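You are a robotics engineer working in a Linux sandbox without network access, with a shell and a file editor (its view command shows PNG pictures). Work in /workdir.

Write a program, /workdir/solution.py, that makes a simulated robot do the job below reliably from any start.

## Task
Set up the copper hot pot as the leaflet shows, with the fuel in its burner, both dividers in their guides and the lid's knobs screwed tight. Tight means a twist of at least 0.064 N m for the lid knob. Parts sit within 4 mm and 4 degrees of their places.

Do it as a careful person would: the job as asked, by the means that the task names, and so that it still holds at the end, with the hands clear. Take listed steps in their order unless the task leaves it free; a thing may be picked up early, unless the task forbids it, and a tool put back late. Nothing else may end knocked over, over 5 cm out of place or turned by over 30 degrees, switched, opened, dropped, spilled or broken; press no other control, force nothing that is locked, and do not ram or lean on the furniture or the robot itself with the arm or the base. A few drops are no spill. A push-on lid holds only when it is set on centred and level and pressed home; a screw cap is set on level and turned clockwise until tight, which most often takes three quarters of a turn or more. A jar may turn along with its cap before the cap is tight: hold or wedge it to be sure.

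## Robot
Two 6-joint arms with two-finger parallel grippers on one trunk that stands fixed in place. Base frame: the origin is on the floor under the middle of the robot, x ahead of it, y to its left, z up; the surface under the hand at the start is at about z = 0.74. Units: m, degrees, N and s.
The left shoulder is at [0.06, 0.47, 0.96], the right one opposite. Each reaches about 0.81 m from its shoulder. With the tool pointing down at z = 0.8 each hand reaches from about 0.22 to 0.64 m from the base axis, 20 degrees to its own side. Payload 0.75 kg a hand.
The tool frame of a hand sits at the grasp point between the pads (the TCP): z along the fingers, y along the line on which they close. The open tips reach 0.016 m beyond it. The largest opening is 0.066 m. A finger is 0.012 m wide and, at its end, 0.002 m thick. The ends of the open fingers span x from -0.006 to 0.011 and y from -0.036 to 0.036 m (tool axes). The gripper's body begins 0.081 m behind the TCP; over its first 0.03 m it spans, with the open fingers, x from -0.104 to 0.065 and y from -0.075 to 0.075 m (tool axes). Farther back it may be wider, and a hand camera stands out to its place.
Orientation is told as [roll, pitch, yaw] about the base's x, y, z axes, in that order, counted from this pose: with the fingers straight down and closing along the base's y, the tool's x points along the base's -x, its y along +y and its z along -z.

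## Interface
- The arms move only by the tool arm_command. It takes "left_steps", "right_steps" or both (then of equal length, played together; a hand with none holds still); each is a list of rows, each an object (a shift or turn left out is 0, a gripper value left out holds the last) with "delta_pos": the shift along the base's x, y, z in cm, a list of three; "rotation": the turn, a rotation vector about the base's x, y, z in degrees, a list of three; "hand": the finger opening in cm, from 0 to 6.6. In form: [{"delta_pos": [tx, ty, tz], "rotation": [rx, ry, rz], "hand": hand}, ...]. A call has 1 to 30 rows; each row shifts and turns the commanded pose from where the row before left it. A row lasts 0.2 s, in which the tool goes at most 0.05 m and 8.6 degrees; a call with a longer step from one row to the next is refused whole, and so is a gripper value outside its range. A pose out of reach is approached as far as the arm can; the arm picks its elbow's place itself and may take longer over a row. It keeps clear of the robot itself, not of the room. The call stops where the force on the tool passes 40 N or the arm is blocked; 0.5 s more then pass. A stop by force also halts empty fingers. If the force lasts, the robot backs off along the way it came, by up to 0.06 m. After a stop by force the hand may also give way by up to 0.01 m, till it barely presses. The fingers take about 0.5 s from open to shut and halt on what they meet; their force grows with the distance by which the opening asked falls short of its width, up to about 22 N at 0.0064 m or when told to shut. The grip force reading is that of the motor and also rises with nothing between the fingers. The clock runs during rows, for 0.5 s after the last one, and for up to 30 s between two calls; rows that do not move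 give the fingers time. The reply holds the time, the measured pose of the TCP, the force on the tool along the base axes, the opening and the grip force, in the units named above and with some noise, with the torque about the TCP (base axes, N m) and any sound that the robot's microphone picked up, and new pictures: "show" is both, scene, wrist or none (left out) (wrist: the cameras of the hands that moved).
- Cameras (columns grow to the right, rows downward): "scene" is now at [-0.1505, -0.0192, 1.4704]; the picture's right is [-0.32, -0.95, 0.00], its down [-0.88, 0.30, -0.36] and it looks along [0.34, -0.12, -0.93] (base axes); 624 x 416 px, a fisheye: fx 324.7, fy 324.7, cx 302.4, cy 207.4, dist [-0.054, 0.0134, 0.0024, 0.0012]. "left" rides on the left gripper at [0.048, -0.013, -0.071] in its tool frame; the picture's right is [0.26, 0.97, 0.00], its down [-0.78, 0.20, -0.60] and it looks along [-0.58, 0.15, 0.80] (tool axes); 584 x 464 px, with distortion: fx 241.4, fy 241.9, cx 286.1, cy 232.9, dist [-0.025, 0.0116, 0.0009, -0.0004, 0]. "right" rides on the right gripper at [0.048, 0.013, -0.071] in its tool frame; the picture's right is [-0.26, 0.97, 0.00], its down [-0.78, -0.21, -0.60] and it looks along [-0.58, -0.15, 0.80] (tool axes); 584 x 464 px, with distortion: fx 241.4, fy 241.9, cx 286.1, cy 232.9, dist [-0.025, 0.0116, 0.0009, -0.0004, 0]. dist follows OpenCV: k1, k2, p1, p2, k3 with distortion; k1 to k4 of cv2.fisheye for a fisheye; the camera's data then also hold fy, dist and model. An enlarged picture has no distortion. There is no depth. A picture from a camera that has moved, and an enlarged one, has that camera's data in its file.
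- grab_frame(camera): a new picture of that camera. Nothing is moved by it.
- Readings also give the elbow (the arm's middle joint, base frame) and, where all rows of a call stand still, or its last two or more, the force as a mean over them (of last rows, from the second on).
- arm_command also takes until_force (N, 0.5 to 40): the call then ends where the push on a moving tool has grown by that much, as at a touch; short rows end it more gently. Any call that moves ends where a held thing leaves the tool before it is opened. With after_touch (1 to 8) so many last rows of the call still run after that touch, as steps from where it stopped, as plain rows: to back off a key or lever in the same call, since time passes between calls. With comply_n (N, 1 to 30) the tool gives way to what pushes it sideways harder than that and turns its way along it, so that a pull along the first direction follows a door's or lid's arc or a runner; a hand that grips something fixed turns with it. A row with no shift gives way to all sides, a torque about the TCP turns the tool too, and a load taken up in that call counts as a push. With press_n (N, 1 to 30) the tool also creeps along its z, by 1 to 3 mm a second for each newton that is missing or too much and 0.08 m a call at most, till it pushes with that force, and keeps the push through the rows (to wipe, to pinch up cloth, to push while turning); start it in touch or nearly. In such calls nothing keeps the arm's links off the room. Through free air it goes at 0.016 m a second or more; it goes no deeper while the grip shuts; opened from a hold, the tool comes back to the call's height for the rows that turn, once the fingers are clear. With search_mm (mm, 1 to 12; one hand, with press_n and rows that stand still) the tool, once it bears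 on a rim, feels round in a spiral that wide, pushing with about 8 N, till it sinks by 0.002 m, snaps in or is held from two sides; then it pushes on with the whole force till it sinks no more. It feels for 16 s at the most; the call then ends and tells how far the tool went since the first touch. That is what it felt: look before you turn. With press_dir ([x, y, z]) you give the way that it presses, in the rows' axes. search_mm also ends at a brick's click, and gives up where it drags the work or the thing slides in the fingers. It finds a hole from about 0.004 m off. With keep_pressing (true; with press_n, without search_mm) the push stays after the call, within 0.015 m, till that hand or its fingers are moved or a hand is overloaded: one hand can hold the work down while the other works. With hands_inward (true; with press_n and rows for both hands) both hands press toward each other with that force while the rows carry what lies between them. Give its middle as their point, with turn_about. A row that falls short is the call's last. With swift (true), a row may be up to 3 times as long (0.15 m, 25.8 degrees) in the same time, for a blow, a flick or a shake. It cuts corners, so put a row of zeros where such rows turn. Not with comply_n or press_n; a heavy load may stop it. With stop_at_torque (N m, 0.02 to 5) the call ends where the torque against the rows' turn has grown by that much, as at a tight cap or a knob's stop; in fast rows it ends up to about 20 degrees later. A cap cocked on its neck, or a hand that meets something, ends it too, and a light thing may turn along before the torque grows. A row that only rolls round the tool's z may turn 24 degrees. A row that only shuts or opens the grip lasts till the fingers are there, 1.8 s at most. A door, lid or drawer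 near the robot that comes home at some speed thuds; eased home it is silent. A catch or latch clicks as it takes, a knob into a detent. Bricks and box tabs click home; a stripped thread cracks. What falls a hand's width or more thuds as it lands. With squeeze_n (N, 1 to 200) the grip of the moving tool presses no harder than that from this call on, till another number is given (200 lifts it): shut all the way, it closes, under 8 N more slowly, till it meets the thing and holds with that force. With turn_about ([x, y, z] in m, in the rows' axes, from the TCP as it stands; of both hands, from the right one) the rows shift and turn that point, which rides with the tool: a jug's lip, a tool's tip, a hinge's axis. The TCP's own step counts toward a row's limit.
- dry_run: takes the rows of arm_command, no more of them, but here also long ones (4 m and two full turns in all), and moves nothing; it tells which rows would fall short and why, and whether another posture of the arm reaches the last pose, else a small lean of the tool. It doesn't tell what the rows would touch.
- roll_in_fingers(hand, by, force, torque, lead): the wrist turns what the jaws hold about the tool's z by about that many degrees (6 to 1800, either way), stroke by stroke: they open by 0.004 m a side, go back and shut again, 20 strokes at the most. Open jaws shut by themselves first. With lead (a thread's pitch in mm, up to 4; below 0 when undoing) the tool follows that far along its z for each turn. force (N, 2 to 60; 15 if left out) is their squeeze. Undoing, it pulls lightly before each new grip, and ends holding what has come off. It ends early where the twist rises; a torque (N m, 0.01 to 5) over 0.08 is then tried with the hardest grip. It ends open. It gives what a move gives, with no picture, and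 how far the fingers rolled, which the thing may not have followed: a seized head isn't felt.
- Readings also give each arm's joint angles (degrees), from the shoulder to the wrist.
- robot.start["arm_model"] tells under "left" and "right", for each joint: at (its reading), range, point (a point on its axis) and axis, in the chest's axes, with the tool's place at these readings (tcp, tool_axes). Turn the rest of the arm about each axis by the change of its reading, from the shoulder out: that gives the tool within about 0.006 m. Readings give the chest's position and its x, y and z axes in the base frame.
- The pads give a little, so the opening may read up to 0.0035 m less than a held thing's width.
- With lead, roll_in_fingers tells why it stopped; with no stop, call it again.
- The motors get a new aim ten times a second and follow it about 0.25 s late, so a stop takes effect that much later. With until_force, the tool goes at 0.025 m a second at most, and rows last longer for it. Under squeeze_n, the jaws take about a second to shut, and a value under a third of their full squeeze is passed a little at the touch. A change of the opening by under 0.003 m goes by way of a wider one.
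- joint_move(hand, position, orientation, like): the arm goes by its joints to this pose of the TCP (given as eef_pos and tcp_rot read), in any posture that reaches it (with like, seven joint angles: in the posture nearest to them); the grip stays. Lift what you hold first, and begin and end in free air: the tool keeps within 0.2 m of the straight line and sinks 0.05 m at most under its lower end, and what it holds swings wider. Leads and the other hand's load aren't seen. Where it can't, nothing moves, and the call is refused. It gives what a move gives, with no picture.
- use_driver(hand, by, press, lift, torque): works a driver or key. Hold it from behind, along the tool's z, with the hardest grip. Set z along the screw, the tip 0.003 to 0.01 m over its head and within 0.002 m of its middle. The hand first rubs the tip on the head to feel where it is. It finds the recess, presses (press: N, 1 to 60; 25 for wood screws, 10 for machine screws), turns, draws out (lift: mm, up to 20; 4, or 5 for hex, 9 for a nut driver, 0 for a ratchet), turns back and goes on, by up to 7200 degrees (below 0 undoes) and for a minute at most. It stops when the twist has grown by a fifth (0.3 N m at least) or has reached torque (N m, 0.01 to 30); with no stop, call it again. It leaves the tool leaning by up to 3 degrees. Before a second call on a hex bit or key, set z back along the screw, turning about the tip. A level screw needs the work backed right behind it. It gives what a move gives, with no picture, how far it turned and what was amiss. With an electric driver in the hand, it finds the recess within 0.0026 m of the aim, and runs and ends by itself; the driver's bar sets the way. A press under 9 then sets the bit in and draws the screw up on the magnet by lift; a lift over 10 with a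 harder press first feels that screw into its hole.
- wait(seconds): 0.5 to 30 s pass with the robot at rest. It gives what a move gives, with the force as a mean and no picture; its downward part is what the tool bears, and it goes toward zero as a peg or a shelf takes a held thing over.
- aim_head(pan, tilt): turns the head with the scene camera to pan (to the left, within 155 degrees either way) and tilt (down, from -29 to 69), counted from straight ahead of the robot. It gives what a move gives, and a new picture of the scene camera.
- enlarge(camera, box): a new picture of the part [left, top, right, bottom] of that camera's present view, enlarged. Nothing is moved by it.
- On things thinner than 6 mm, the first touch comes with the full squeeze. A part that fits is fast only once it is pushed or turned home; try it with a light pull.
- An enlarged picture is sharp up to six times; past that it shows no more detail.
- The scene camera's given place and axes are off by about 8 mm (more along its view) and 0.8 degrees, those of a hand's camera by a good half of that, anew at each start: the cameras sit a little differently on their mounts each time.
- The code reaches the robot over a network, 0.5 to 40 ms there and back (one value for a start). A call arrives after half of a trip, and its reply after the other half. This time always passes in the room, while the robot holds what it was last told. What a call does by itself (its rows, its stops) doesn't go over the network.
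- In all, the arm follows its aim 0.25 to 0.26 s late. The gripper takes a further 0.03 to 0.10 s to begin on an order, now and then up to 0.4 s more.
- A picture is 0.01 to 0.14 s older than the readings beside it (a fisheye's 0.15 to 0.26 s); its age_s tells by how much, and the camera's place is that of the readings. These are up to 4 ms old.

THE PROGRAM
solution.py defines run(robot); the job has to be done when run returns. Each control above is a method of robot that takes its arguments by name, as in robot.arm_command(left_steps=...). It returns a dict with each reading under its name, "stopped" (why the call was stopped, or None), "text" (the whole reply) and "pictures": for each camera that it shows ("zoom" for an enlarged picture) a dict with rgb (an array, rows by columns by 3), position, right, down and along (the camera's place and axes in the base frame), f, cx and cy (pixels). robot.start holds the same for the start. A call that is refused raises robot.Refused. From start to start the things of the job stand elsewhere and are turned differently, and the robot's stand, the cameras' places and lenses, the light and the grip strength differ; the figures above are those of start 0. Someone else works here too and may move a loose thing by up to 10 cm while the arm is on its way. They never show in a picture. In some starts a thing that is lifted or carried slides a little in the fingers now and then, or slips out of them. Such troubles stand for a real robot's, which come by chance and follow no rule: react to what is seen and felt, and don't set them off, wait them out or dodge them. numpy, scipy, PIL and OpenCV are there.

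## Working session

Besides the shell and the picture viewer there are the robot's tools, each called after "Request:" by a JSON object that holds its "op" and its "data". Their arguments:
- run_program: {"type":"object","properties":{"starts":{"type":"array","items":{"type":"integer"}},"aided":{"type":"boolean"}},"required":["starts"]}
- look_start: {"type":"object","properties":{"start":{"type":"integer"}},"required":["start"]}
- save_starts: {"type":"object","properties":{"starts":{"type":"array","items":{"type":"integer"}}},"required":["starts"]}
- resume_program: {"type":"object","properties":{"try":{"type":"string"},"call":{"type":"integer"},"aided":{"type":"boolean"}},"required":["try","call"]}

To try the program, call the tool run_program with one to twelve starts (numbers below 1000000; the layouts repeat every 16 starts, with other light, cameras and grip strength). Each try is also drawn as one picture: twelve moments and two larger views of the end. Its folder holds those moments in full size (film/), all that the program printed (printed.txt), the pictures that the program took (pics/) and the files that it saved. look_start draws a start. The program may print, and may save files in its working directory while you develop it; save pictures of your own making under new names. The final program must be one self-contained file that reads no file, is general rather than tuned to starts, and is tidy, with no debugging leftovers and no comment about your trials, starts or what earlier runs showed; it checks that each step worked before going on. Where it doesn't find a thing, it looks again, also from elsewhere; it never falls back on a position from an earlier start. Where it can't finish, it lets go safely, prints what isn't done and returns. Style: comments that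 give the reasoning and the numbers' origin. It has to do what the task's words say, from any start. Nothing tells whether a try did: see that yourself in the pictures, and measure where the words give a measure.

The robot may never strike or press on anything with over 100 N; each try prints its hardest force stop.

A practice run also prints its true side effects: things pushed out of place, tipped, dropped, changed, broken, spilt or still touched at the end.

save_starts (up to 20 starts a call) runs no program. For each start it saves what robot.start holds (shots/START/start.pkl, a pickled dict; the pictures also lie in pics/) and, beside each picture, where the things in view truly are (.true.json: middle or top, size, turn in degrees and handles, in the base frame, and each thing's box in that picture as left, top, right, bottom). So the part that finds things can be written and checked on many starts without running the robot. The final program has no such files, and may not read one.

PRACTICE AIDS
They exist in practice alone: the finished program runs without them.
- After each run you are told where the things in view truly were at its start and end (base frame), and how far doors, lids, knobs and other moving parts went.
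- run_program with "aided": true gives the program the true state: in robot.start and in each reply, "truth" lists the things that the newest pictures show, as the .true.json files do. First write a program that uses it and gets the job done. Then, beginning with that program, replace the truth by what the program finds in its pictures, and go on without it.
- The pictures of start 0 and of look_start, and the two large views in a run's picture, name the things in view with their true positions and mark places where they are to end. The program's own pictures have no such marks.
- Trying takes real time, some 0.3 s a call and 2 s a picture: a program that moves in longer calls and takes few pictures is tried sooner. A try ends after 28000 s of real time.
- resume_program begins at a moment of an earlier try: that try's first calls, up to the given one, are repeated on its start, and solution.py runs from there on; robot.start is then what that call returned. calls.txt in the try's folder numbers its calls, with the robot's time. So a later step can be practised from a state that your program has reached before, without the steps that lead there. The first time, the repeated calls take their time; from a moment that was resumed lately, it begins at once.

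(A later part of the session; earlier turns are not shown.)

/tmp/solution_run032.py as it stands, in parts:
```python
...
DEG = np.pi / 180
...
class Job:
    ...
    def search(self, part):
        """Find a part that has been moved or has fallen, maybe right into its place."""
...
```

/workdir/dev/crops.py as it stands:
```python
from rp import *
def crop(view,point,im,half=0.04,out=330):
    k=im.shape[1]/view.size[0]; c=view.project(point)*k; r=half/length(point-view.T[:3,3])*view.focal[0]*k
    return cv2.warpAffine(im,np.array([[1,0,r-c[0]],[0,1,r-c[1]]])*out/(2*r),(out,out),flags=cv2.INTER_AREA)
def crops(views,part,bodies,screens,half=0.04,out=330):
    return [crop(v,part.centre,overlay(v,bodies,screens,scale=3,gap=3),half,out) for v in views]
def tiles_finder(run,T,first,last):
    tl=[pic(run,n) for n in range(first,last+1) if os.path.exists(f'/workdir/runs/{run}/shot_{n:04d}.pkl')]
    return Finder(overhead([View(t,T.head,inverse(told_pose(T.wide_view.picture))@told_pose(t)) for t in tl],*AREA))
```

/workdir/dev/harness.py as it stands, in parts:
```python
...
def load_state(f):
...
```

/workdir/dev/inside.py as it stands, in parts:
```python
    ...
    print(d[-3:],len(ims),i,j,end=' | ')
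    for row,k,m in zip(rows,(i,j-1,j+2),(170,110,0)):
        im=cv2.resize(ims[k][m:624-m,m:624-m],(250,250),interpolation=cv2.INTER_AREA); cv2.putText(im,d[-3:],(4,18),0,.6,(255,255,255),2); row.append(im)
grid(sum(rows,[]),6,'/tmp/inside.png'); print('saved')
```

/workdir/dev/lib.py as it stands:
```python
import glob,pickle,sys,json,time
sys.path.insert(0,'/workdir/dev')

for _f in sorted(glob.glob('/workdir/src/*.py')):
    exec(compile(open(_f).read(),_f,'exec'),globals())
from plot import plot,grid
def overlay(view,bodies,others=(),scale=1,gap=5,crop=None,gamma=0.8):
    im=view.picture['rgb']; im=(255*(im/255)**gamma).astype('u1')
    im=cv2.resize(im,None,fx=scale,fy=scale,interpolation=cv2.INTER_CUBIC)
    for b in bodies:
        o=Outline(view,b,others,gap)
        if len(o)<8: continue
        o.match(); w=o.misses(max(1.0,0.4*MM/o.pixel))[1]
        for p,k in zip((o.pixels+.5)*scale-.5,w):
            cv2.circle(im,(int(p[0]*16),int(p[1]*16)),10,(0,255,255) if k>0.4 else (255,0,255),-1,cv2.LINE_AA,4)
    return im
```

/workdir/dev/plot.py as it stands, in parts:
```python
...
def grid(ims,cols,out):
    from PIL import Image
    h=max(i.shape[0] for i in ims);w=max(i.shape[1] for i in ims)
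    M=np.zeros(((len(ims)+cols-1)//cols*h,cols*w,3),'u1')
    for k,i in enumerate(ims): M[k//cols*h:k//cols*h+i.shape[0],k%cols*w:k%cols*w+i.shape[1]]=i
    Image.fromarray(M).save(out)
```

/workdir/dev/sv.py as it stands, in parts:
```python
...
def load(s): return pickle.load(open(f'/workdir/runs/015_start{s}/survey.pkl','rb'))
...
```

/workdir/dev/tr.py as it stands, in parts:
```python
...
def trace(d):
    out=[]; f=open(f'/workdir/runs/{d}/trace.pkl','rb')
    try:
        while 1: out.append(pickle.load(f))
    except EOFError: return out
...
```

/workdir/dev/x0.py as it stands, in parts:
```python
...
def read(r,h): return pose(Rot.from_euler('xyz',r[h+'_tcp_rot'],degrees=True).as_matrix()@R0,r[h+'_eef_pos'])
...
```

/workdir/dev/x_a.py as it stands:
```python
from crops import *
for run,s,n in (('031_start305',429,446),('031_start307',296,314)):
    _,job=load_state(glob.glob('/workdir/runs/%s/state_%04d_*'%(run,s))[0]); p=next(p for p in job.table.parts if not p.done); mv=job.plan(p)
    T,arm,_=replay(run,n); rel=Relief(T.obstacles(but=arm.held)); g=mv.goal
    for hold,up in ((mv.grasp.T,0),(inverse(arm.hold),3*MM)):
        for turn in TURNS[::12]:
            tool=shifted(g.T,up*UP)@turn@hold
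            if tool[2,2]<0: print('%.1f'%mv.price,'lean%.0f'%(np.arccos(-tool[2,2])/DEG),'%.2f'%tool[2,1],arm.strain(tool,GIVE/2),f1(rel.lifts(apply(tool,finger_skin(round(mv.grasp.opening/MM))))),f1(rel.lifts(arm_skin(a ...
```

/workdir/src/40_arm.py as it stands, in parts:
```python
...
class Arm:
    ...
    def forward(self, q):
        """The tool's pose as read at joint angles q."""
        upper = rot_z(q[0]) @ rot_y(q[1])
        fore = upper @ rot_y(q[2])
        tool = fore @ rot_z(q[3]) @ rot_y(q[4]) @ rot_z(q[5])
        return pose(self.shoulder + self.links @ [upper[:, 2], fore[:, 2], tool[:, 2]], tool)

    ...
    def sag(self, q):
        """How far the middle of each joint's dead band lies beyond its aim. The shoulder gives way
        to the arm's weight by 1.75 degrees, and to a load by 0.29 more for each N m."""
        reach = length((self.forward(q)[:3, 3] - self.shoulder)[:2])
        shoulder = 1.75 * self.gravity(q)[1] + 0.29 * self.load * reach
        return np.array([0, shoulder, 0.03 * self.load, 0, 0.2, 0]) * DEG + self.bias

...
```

View /tmp/inside.png

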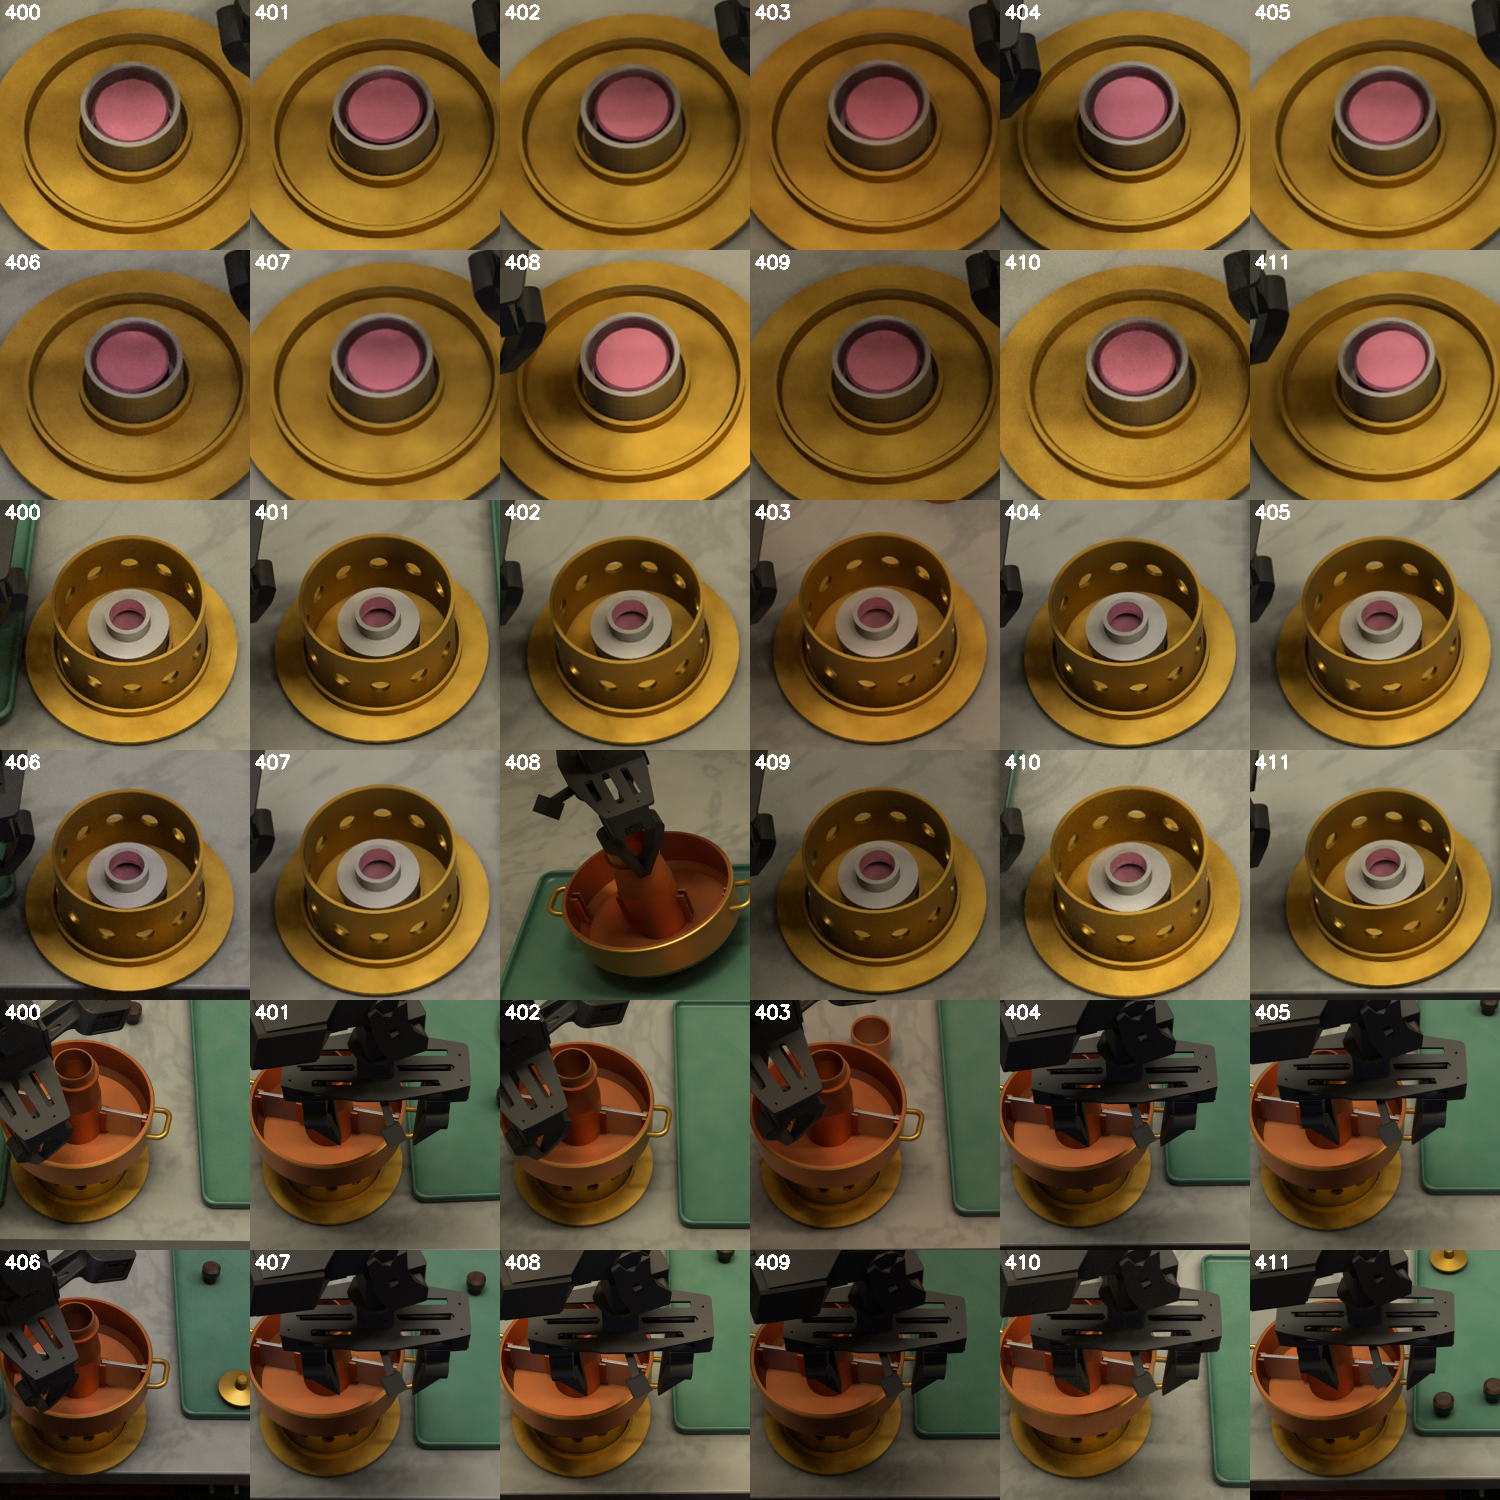

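```bash
cd /workdir/dev; sed -e 's/zip(rows,(i,j-1,j+2),(170,110,0))/zip(rows,(j+1,)+(j-2,)*d.endswith("408"),(170,110))/; s/(250,250)/(200,200)/; s/,6,.\/tmp\/inside.png./,7,"\/tmp\/inside2.png"/' inside.py > x_a.py; python x_a.py >/dev/null; cd ..; for s in 406 408; do ls runs/032_start$s/pics/*.png | sed 's/.*\///; s/.png//' | sort -n | tr '\n' ' ' | sed 's/_zoom/z/g; s/_left/l/g; s/_right/r/g; s/_scene/S\n/g' | awk 'NF>=6 && NF<=10' | tr '\n' '|'; echo; echo; done
```

```text
 078z 080l 083l 085l 095l 096z 097S| 098z 100l 102l 106l 118l 120z 121S| 122z 124l 126l 129l 140l 141z 142S| 147r 149r 151r 164r 165z 166S| 568l 570l 573l 578l 579z 580S| 583l 585l 587l 592l 593z 594S| 598l 600l 602l 690l 691z 692S| 877l 878z 880l 882l 885l 898l 899z 900S|

 046l 048l 051l 072l 074z 075S| 162l 164l 167l 178l 179z 180S| 181z 183l 185l 187l 200l 201z 202S| 384l 386l 391l 397l 398z 406S| 722l 724l 726l 811l 812z 813S| 817r 819r 822r 838r 839z 840S| 1048r 1050r 1053r 1056r 1057z 1064S|
Traceback (most recent call last):
  File "/workdir/dev/x_a.py", line 6, in <module>
    for d in sorted(glob.glob('/workdir/runs/%s_*'%sys.argv[1])):
                                                   ~~~~~~~~^^^
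IndexError: list index out of range
```

View /tmp/inside2.png

```text
The path /tmp/inside2.png does not exist. Please provide a valid path.
```

```bash
cd /workdir/dev; python x_a.py 032 | tail -c 20; python - <<'EOF'
from lib import *
from PIL import Image
fs=['406/pics/151_right','406/pics/164_right','406/pics/165_zoom','408/pics/822_right','408/pics/838_right','408/pics/839_zoom']
ims=[cv2.resize((255*(np.array(Image.open('/workdir/runs/032_start%s.png'%f).convert('RGB'))/255)**.7).astype('u1'),(400,330),interpolation=cv2.INTER_AREA) for f in fs]
grid(ims,3,'/tmp/knobs.png')
EOF
ls -la /tmp/inside2.png /tmp/knobs.png
```

```text
 411 21 6 9 | saved
-rw-r--r-- 1 agent agent 646794 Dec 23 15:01 /tmp/inside2.png
-rw-r--r-- 1 agent agent 954664 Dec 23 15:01 /tmp/knobs.png
```

View /tmp/inside2.png

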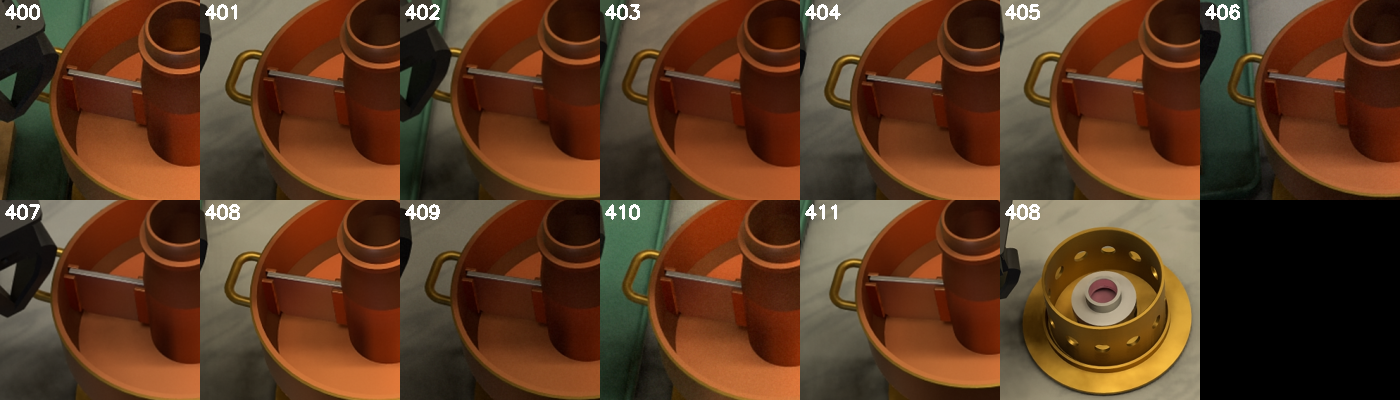

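View /tmp/knobs.png

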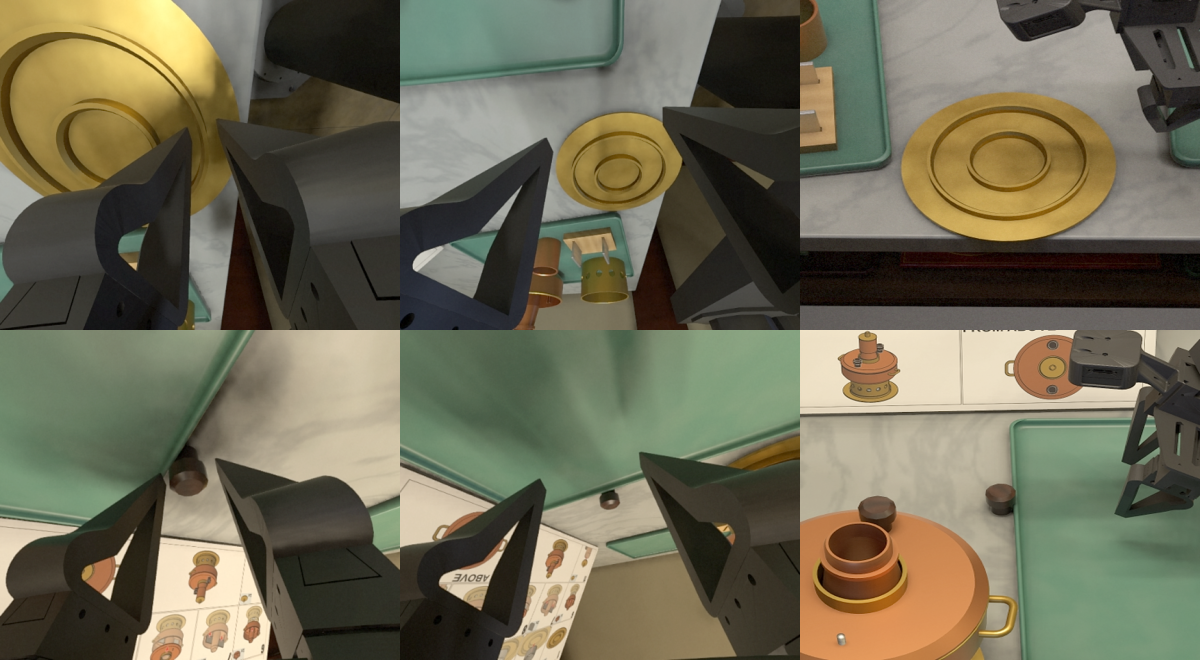

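```bash
cd /workdir/dev; python - <<'EOF'
from lib import *
from PIL import Image
fs=['568_left','570_left','573_left','587_left','600_left','602_left']
ims=[cv2.resize((255*(np.array(Image.open('/workdir/runs/032_start406/pics/%s.png'%f).convert('RGB'))/255)**.7).astype('u1')[40:360,90:490],(400,320),interpolation=cv2.INTER_AREA) for f in fs]
grid(ims,3,'/tmp/knobs.png')
EOF
sed -n '565,603p' ../runs/032_start406/calls.txt | awk '{printf "%s:%s ",$1,$2}'; echo; sed -n '/    def settle/,/    def relax/p' ../src/40_arm.py
```

```text
565:940.9 566:941.9 567:943.0 568:943.9 569:945.0 570:945.9 571:946.8 572:948.3 573:950.0 574:952.3 575:954.1 576:956.5 577:957.6 578:959.9 579:960.9 580:963.2 581:964.3 582:966.6 583:968.0 584:970.3 585:971.5 586:973.8 587:975.1 588:977.4 589:978.6 590:980.9 591:982.6 592:985.0 593:987.1 594:989.4 595:990.8 596:993.2 597:994.9 598:997.3 599:998.6 600:1000.9 601:1002.1 602:1004.4 603:1005.7 
    def settle(self, T, across=0.5, up=1.2, turn=1.0, point=TIP, pulses=12):
        """Bring `point` of the tool to where T has it, within so many mm and degrees.

        A steady push makes a joint stick and then jump. So each joint gets a pulse of one row
        to the edge of its dead band and is relaxed to the middle again, where it does not creep.
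        It gives up where something is in the way.
        """
        goal, band = T @ pose(point), self.stiction(self.q)
        for pulse in range(pulses + 1):
            now = self.hand.T @ pose(point)
            miss = twist_between(now, goal)
            if (length(miss[:2]) < across * MM and abs(miss[2]) < up * MM
                    and length(miss[3:]) < turn * DEG):
                return True
            slopes = np.array([twist_between(now, self.true_pose(self.q + 1e-5 * e) @ pose(point))
                               for e in np.eye(6)]).T / 1e-5
            lag = self.aim + self.sag(self.q) - self.q
            if pulse == pulses or length(slopes[:3] @ (lag - np.clip(lag, -1.5 * band, 1.5 * band))) > 7 * MM:
                return False
            weight = 2 / (np.array([across, across, up, turn, turn, turn]) * TWIST_UNITS)
            freedom = np.array([1, 1, 2, 2, 2, 4]) * DEG
            for _ in range(2):
                system = np.vstack([slopes * weight[:, None], np.diag(1 / freedom)])
                step = np.linalg.lstsq(system, np.r_[miss * weight, np.zeros(6)], rcond=None)[0]
                if abs(miss[2]) < 0.8 * up * MM and abs(step[1]) < 0.15 * DEG:
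                    freedom[1] /= 300    # the shoulder is the coarsest: leave it alone if possible
            middle = self.aim + 0.85 * step
            self.play([middle + np.clip(step / (0.04 * DEG), -1, 1) * band, middle])

    def view(self):
        """A picture from the hand, taken at rest along with new readings."""
        self.play([self.aim], show="wrist")
        return View(self.reply["pictures"][self.side], self.hand, self.mount)

    def confirm_aim(self):
        """The robot drops its aim at a stop, and silently where rows fall short. Then, in free air,
        a joint move to where the arm already is sets a known one."""
        miss = length((self.forward(self.aim + self.sag(self.q)) - self.forward(self.q))[:3, 3])
        if miss > 9 * MM or not self.aim_is_exact:
            self.bias = np.zeros(6)
            self.jump(self.q - self.sag(self.q))
        if miss > 35 * MM:
            raise Trouble(f"the {self.side} arm does not get where it is sent")

    def relax(self):
```

View /tmp/knobs.png

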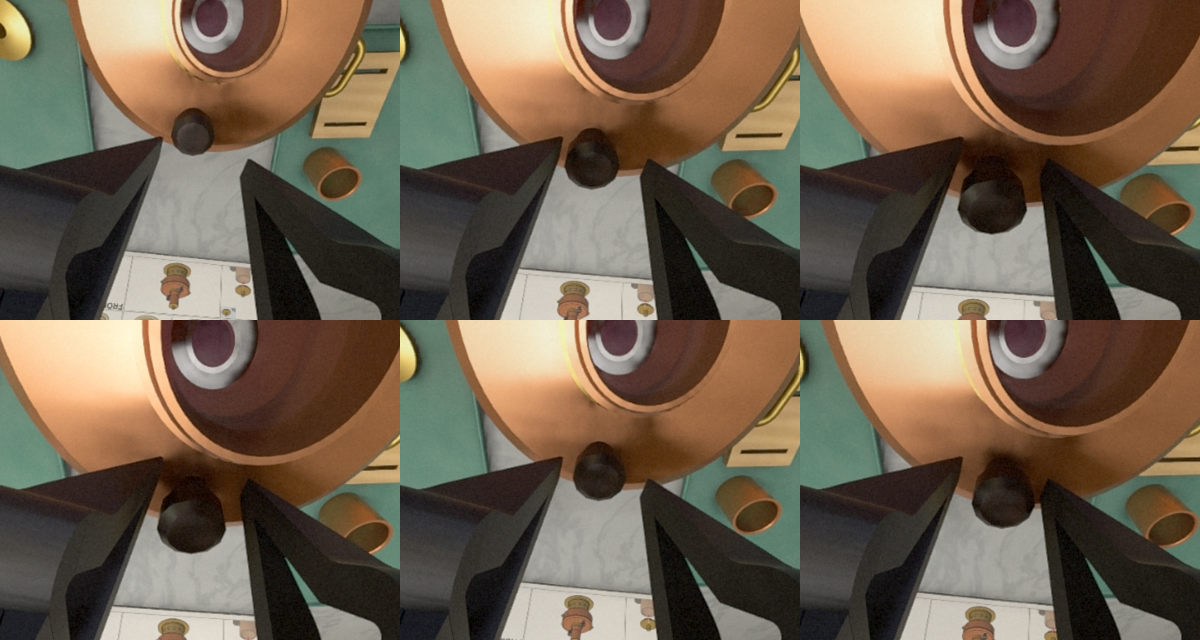

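```bash
cd /workdir; grep -A9 "take left knob \[4[0-9.]* [0-9.-]* 87" runs/030_start310/log.txt runs/026_start54/log.txt -h | cut -c1-120 | head -24; cd dev; cat > x_a.py <<'EOF'
from crops import *
for run in ('030_start310','026_start54'):
    ls=open('/workdir/runs/%s/log.txt'%run).read().split('\n'); import re
    n=int(next(l for l in ls if re.search(r'take left knob \[4[0-9.]* [0-9.-]* 87',l)).split()[0])
    f=open('/workdir/runs/%s/trace.pkl'%run,'rb'); arm=load_state(sorted(glob.glob('/workdir/runs/030_start310/state_*'))[0])[1].arms[0]
    while True:
        try: r=pickle.load(f)
        except EOFError: break
        if n<r['n']<n+9: print(r['n'],len(r['aims']),'elbow aim %.1f is %.1f'%(r['aims'][-1][2]/DEG,r['q'][2]/DEG),'lag',f1((arm.forward(r['aims'][-1]+arm.sag(r['q']))-arm.forward(r['q']))[:3,3]))
EOF
python x_a.py; sed -n '/    def strain/,/^    def [a-r]/p;/    def glide/,/    def settle/p' ../src/40_arm.py | head -60
```

```text
551   take left knob [419.9 35.7 876.2] -8/0 tilt0
553    look hand[-0.2 -0.3 0.3] 0.2d | knob m0.82 d[-0.3 -0.3 -0.0]
555    look hand[0.1 0.3 0.2] 0.1d | knob m0.77 d[0.0 0.0 -0.0]
558    settle True 3 [0.0 -0.6 -0.6] 0.1d
560    look hand[0.1 -0.1 -0.4] 0.1d | knob m0.73 d[-0.0 -0.0 -0.0]
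565    settle True 5 [-0.4 -0.3 -0.6] 0.1d
638    grip 36.5 -> 36.5
643    look hand[-0.3 -0.2 0.0] 0.1d | lid m0.80/0.88 d[-0.4 1.3 0.3]
643   lid twist 2.0 (81.0, -100.0)
645 STEP knob t=1032 real=1704 cpu=149
--
505   take left knob [425.4 31.8 876.4] -9/0
507    look hand[-0.0 -0.0 -0.0] 0.2d | knob m0.67 d[-0.4 -0.1 -0.0]
509    look hand[0.0 -0.2 0.1] 0.1d | knob m0.62 d[0.2 -0.1 -0.1]
510    settle True 1 [0.1 0.3 2.2] 0.1d
512    look hand[0.5 -0.3 -0.1] 0.1d | knob m0.51 d[-0.1 -0.0 -0.1]
515    settle True 3 [0.1 -0.2 -0.2] 0.1d
589    grip 36.5 -> 36.7
593    look hand[0.2 0.7 -0.4] 0.3d | lid m0.80/0.86 d[-0.1 2.5 0.1]
593   lid twist -3.2 (76.0, -101.0)
595 STEP knob t=981 real=1630 cpu=133
552 28 elbow aim 16.8 is 19.0 lag [1.7 -1.9 4.1]
553 1 elbow aim 16.8 is 19.0 lag [1.8 -2.0 3.9]
554 9 elbow aim 23.8 is 26.4 lag [2.3 -1.9 2.6]
555 1 elbow aim 23.8 is 26.5 lag [2.4 -2.0 2.3]
556 2 elbow aim 23.5 is 25.7 lag [1.7 -1.7 -1.3]
557 2 elbow aim 23.6 is 24.6 lag [1.7 -1.1 -6.4]
558 2 elbow aim 24.0 is 25.1 lag [1.7 -0.6 -4.9]
559 8 elbow aim 28.5 is 29.3 lag [1.1 -0.3 -5.3]
506 12 elbow aim 17.5 is 18.6 lag [-0.2 -1.2 2.6]
507 1 elbow aim 17.5 is 18.5 lag [-0.2 -1.2 2.4]
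508 6 elbow aim 24.3 is 24.7 lag [-1.2 -1.0 -1.9]
509 1 elbow aim 24.3 is 24.8 lag [-1.1 -0.9 -2.1]
510 2 elbow aim 24.6 is 24.9 lag [-1.0 -1.2 -3.7]
511 9 elbow aim 29.7 is 30.3 lag [-0.3 -0.7 0.0]
512 1 elbow aim 29.7 is 30.3 lag [-0.6 -0.6 0.1]
513 2 elbow aim 30.0 is 30.2 lag [-0.6 -0.5 -0.8]
    def strain(self, T, give=0.0):
        """How awkward it is to hold the hand at T: 1 near a joint's limit, infinite past it."""
        if length(self.wrist(T)) > self.links[:2].sum() + 0.04:
            return np.inf
        if T[1, 3] > self.wall - 0.23 and max(apply(T, HAND_SKIN)[:, 1].max(), T[1, 3] + 0.04) > self.wall:
            return np.inf
        q = self.nearest_joints(T, 1, give)
        if self.shoulder[1] + self.links[0] * np.sin(q[0]) * np.sin(q[1]) + 0.09 > self.wall:    # the elbow's back
            return np.inf
        room = np.minimum(q - JOINT_LOW, JOINT_HIGH - q) / (np.array([10, 10, 22, 70, 30, 110]) * DEG)
        return np.inf if room.min() < 0 else float((np.clip(1 - room, 0, 1) ** 2).sum())

    def error_slopes(self):
    def glide(self, *poses, step=8 * MM, opening=None, touching=False):
        """Go straight from pose to pose; it ends within 1 to 3 mm of the last.

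        Each joint's aim leads it by its dead band, and is then relaxed to the band's middle.
        What is missed in free air is allowed for from then on. The straighter the elbow, the slower
        it goes, since its friction then reads as a large force on the tool.
        """
        path = [self.q]
        for start, end in zip((self.hand.T,) + poses, poses):
            twist = twist_between(start, end)
            count = int(max(length(twist[:3]) / step, length(twist[3:]) / (8 * DEG))) + 1
            for k in range(1, count + 1):
                q = self.nearest_joints(nudged(start, twist * k / count))
                rows = int(8 * abs(1 / q[2] - 1 / max(path[-1][2], LEAST_BEND))) + 1
                path += list(np.linspace(path[-1], q, rows + 1)[1:])
        aims = [q - self.sag(q) + np.clip((q - before) / (0.02 * DEG), -1, 1) * self.stiction(q)
                for before, q in zip(path, path[1:])]
        self.play(aims + [aims[-1], path[-1] - self.sag(path[-1])], opening)
        if not touching:
            lesson = np.clip(0.5 * (self.q - path[-1]), -0.4 * DEG, 0.4 * DEG)
            self.bias = np.clip(self.bias + lesson, -1.5 * DEG, 1.5 * DEG)

    def settle(self, T, across=0.5, up=1.2, turn=1.0, point=TIP, pulses=12):
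```

```bash
cd /workdir && cmp solution.py /tmp/solution_run032.py && echo identical && wc -l solution.py && python -c "import ast,sys; ast.parse(open('solution.py').read()); print('parses')" && grep -nE "open\(|pickle|truth|imwrite|\.save\(|np\.load|json" solution.py; grep -nE "^(import|from) " solution.py; grep -niE "start [0-9]|trial|run [0-9]|debug|TODO|earlier run" solution.py
```

```text
identical
2533 solution.py
parses
9:import collections
10:import contextlib
11:import functools
12:import itertools
14:import cv2
15:import numpy as np
16:from scipy import ndimage
17:from scipy.spatial import ConvexHull
18:from scipy.spatial.transform import Rotation
```

```bash
cd /workdir && sed -n 1,80p solution.py; ls
```

```text
"""Sets up the copper hot pot as its leaflet shows.

The head's camera makes a map of the table by fitting the parts' outlines to its pictures. The arms
are soft and their readings are off by millimetres and degrees, so before each grasp and each
insertion the hand's camera measures where the hand and its load truly are on that map. The base is
pulled to where both arms reach, and the parts go on it in the leaflet's order. Each is looked at once
it has been let go; whatever has slipped, fallen or been moved is searched for and taken up again.
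"""
import collections
import contextlib
import functools
import itertools

import cv2
import numpy as np
from scipy import ndimage
from scipy.spatial import ConvexHull
from scipy.spatial.transform import Rotation

MM = 1e-3
DEG = np.pi / 180
UP = np.array([0.0, 0.0, 1.0])


# ---------------------------------------------------------------- poses

def rot(vector):
    return cv2.Rodrigues(np.asarray(vector, float))[0]


def rot_y(angle):
    c, s = np.cos(angle), np.sin(angle)
    return np.array([[c, 0, s], [0, 1, 0], [-s, 0, c]])


def rot_z(angle):
    c, s = np.cos(angle), np.sin(angle)
    return np.array([[c, -s, 0], [s, c, 0], [0, 0, 1]])


def pose(position, axes=None):
    T = np.eye(4)
    T[:3, 3] = position
    if axes is not None:
        T[:3, :3] = axes
    return T


def inverse(T):
    return pose(-T[:3, 3] @ T[:3, :3], T[:3, :3].T)


def apply(T, points):
    return np.asarray(points) @ T[:3, :3].T + T[:3, 3]


def shifted(T, shift):
    return pose(T[:3, 3] + shift, T[:3, :3])


def nudged(T, twist):
    """T shifted by twist[:3] and turned about its own origin by twist[3:], in outer axes."""
    return pose(T[:3, 3] + twist[:3], rot(twist[3:]) @ T[:3, :3])


def twist_between(A, B):
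    """The twist that nudges A onto B."""
    turn = Rotation.from_matrix(B[:3, :3] @ A[:3, :3].T).as_rotvec()
    return np.concatenate([B[:3, 3] - A[:3, 3], turn])


def yaw_of(T):
    return np.arctan2(T[1, 0] - T[0, 1], T[0, 0] + T[1, 1])


def tilt_of(T):
    return np.arccos(np.clip(T[2, 2], -1, 1))


def wrapped(angle, period=2 * np.pi):
build.py
dev
mont.py
pics
runs
shots
solution.py
src
start0
top.py
truthtab.py
```

```bash
cd /workdir && cmp solution.py /tmp/solution_run032.py && echo identical; ls runs | tail -15; for d in runs/032*; do echo "== $d"; ls $d | head -20; done 2>/dev/null | head -40
```

```text
identical
031_start305
031_start306
031_start307
032_start400
032_start401
032_start402
032_start403
032_start404
032_start405
032_start406
032_start407
032_start408
032_start409
032_start410
032_start411
== runs/032_start400
calls.txt
film
film.png
pics
printed.txt
solution.py
== runs/032_start401
calls.txt
film
film.png
pics
printed.txt
solution.py
== runs/032_start402
calls.txt
film
film.png
pics
printed.txt
solution.py
== runs/032_start403
calls.txt
film
film.png
pics
printed.txt
solution.py
== runs/032_start404
calls.txt
film
film.png
pics
printed.txt
solution.py
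== runs/032_start405
calls.txt
film
film.png
pics
```

```bash
cd /workdir && for f in $(find runs -path '*032*' -name printed.txt | sort); do echo "== $f"; tail -n 25 $f; done
```

```text
== runs/032_start400/printed.txt
The hot pot is set up.
== runs/032_start401/printed.txt
The hot pot is set up.
== runs/032_start402/printed.txt
The hot pot is set up.
== runs/032_start403/printed.txt
The hot pot is set up.
== runs/032_start404/printed.txt
Trouble: the burner cup has slipped out of the fingers.
The hot pot is set up.
== runs/032_start405/printed.txt
The hot pot is set up.
== runs/032_start406/printed.txt
Trouble: the fingers do not get round the lid knob.
Trouble: the fingers do not get round the lid knob.
The hot pot is set up.
== runs/032_start407/printed.txt
The hot pot is set up.
== runs/032_start408/printed.txt
Trouble: the burner cup has slipped out of the fingers.
Trouble: the pot has slipped out of the fingers.
Trouble: the fingers do not get round the lid knob.
Trouble: the chimney cap has slipped out of the fingers.
The hot pot is set up.
== runs/032_start409/printed.txt
Trouble: the pot stand has slipped out of the fingers.
The hot pot is set up.
== runs/032_start410/printed.txt
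The hot pot is set up.
== runs/032_start411/printed.txt
Trouble: the lid cannot be set down as it is held.
The hot pot is set up.
```

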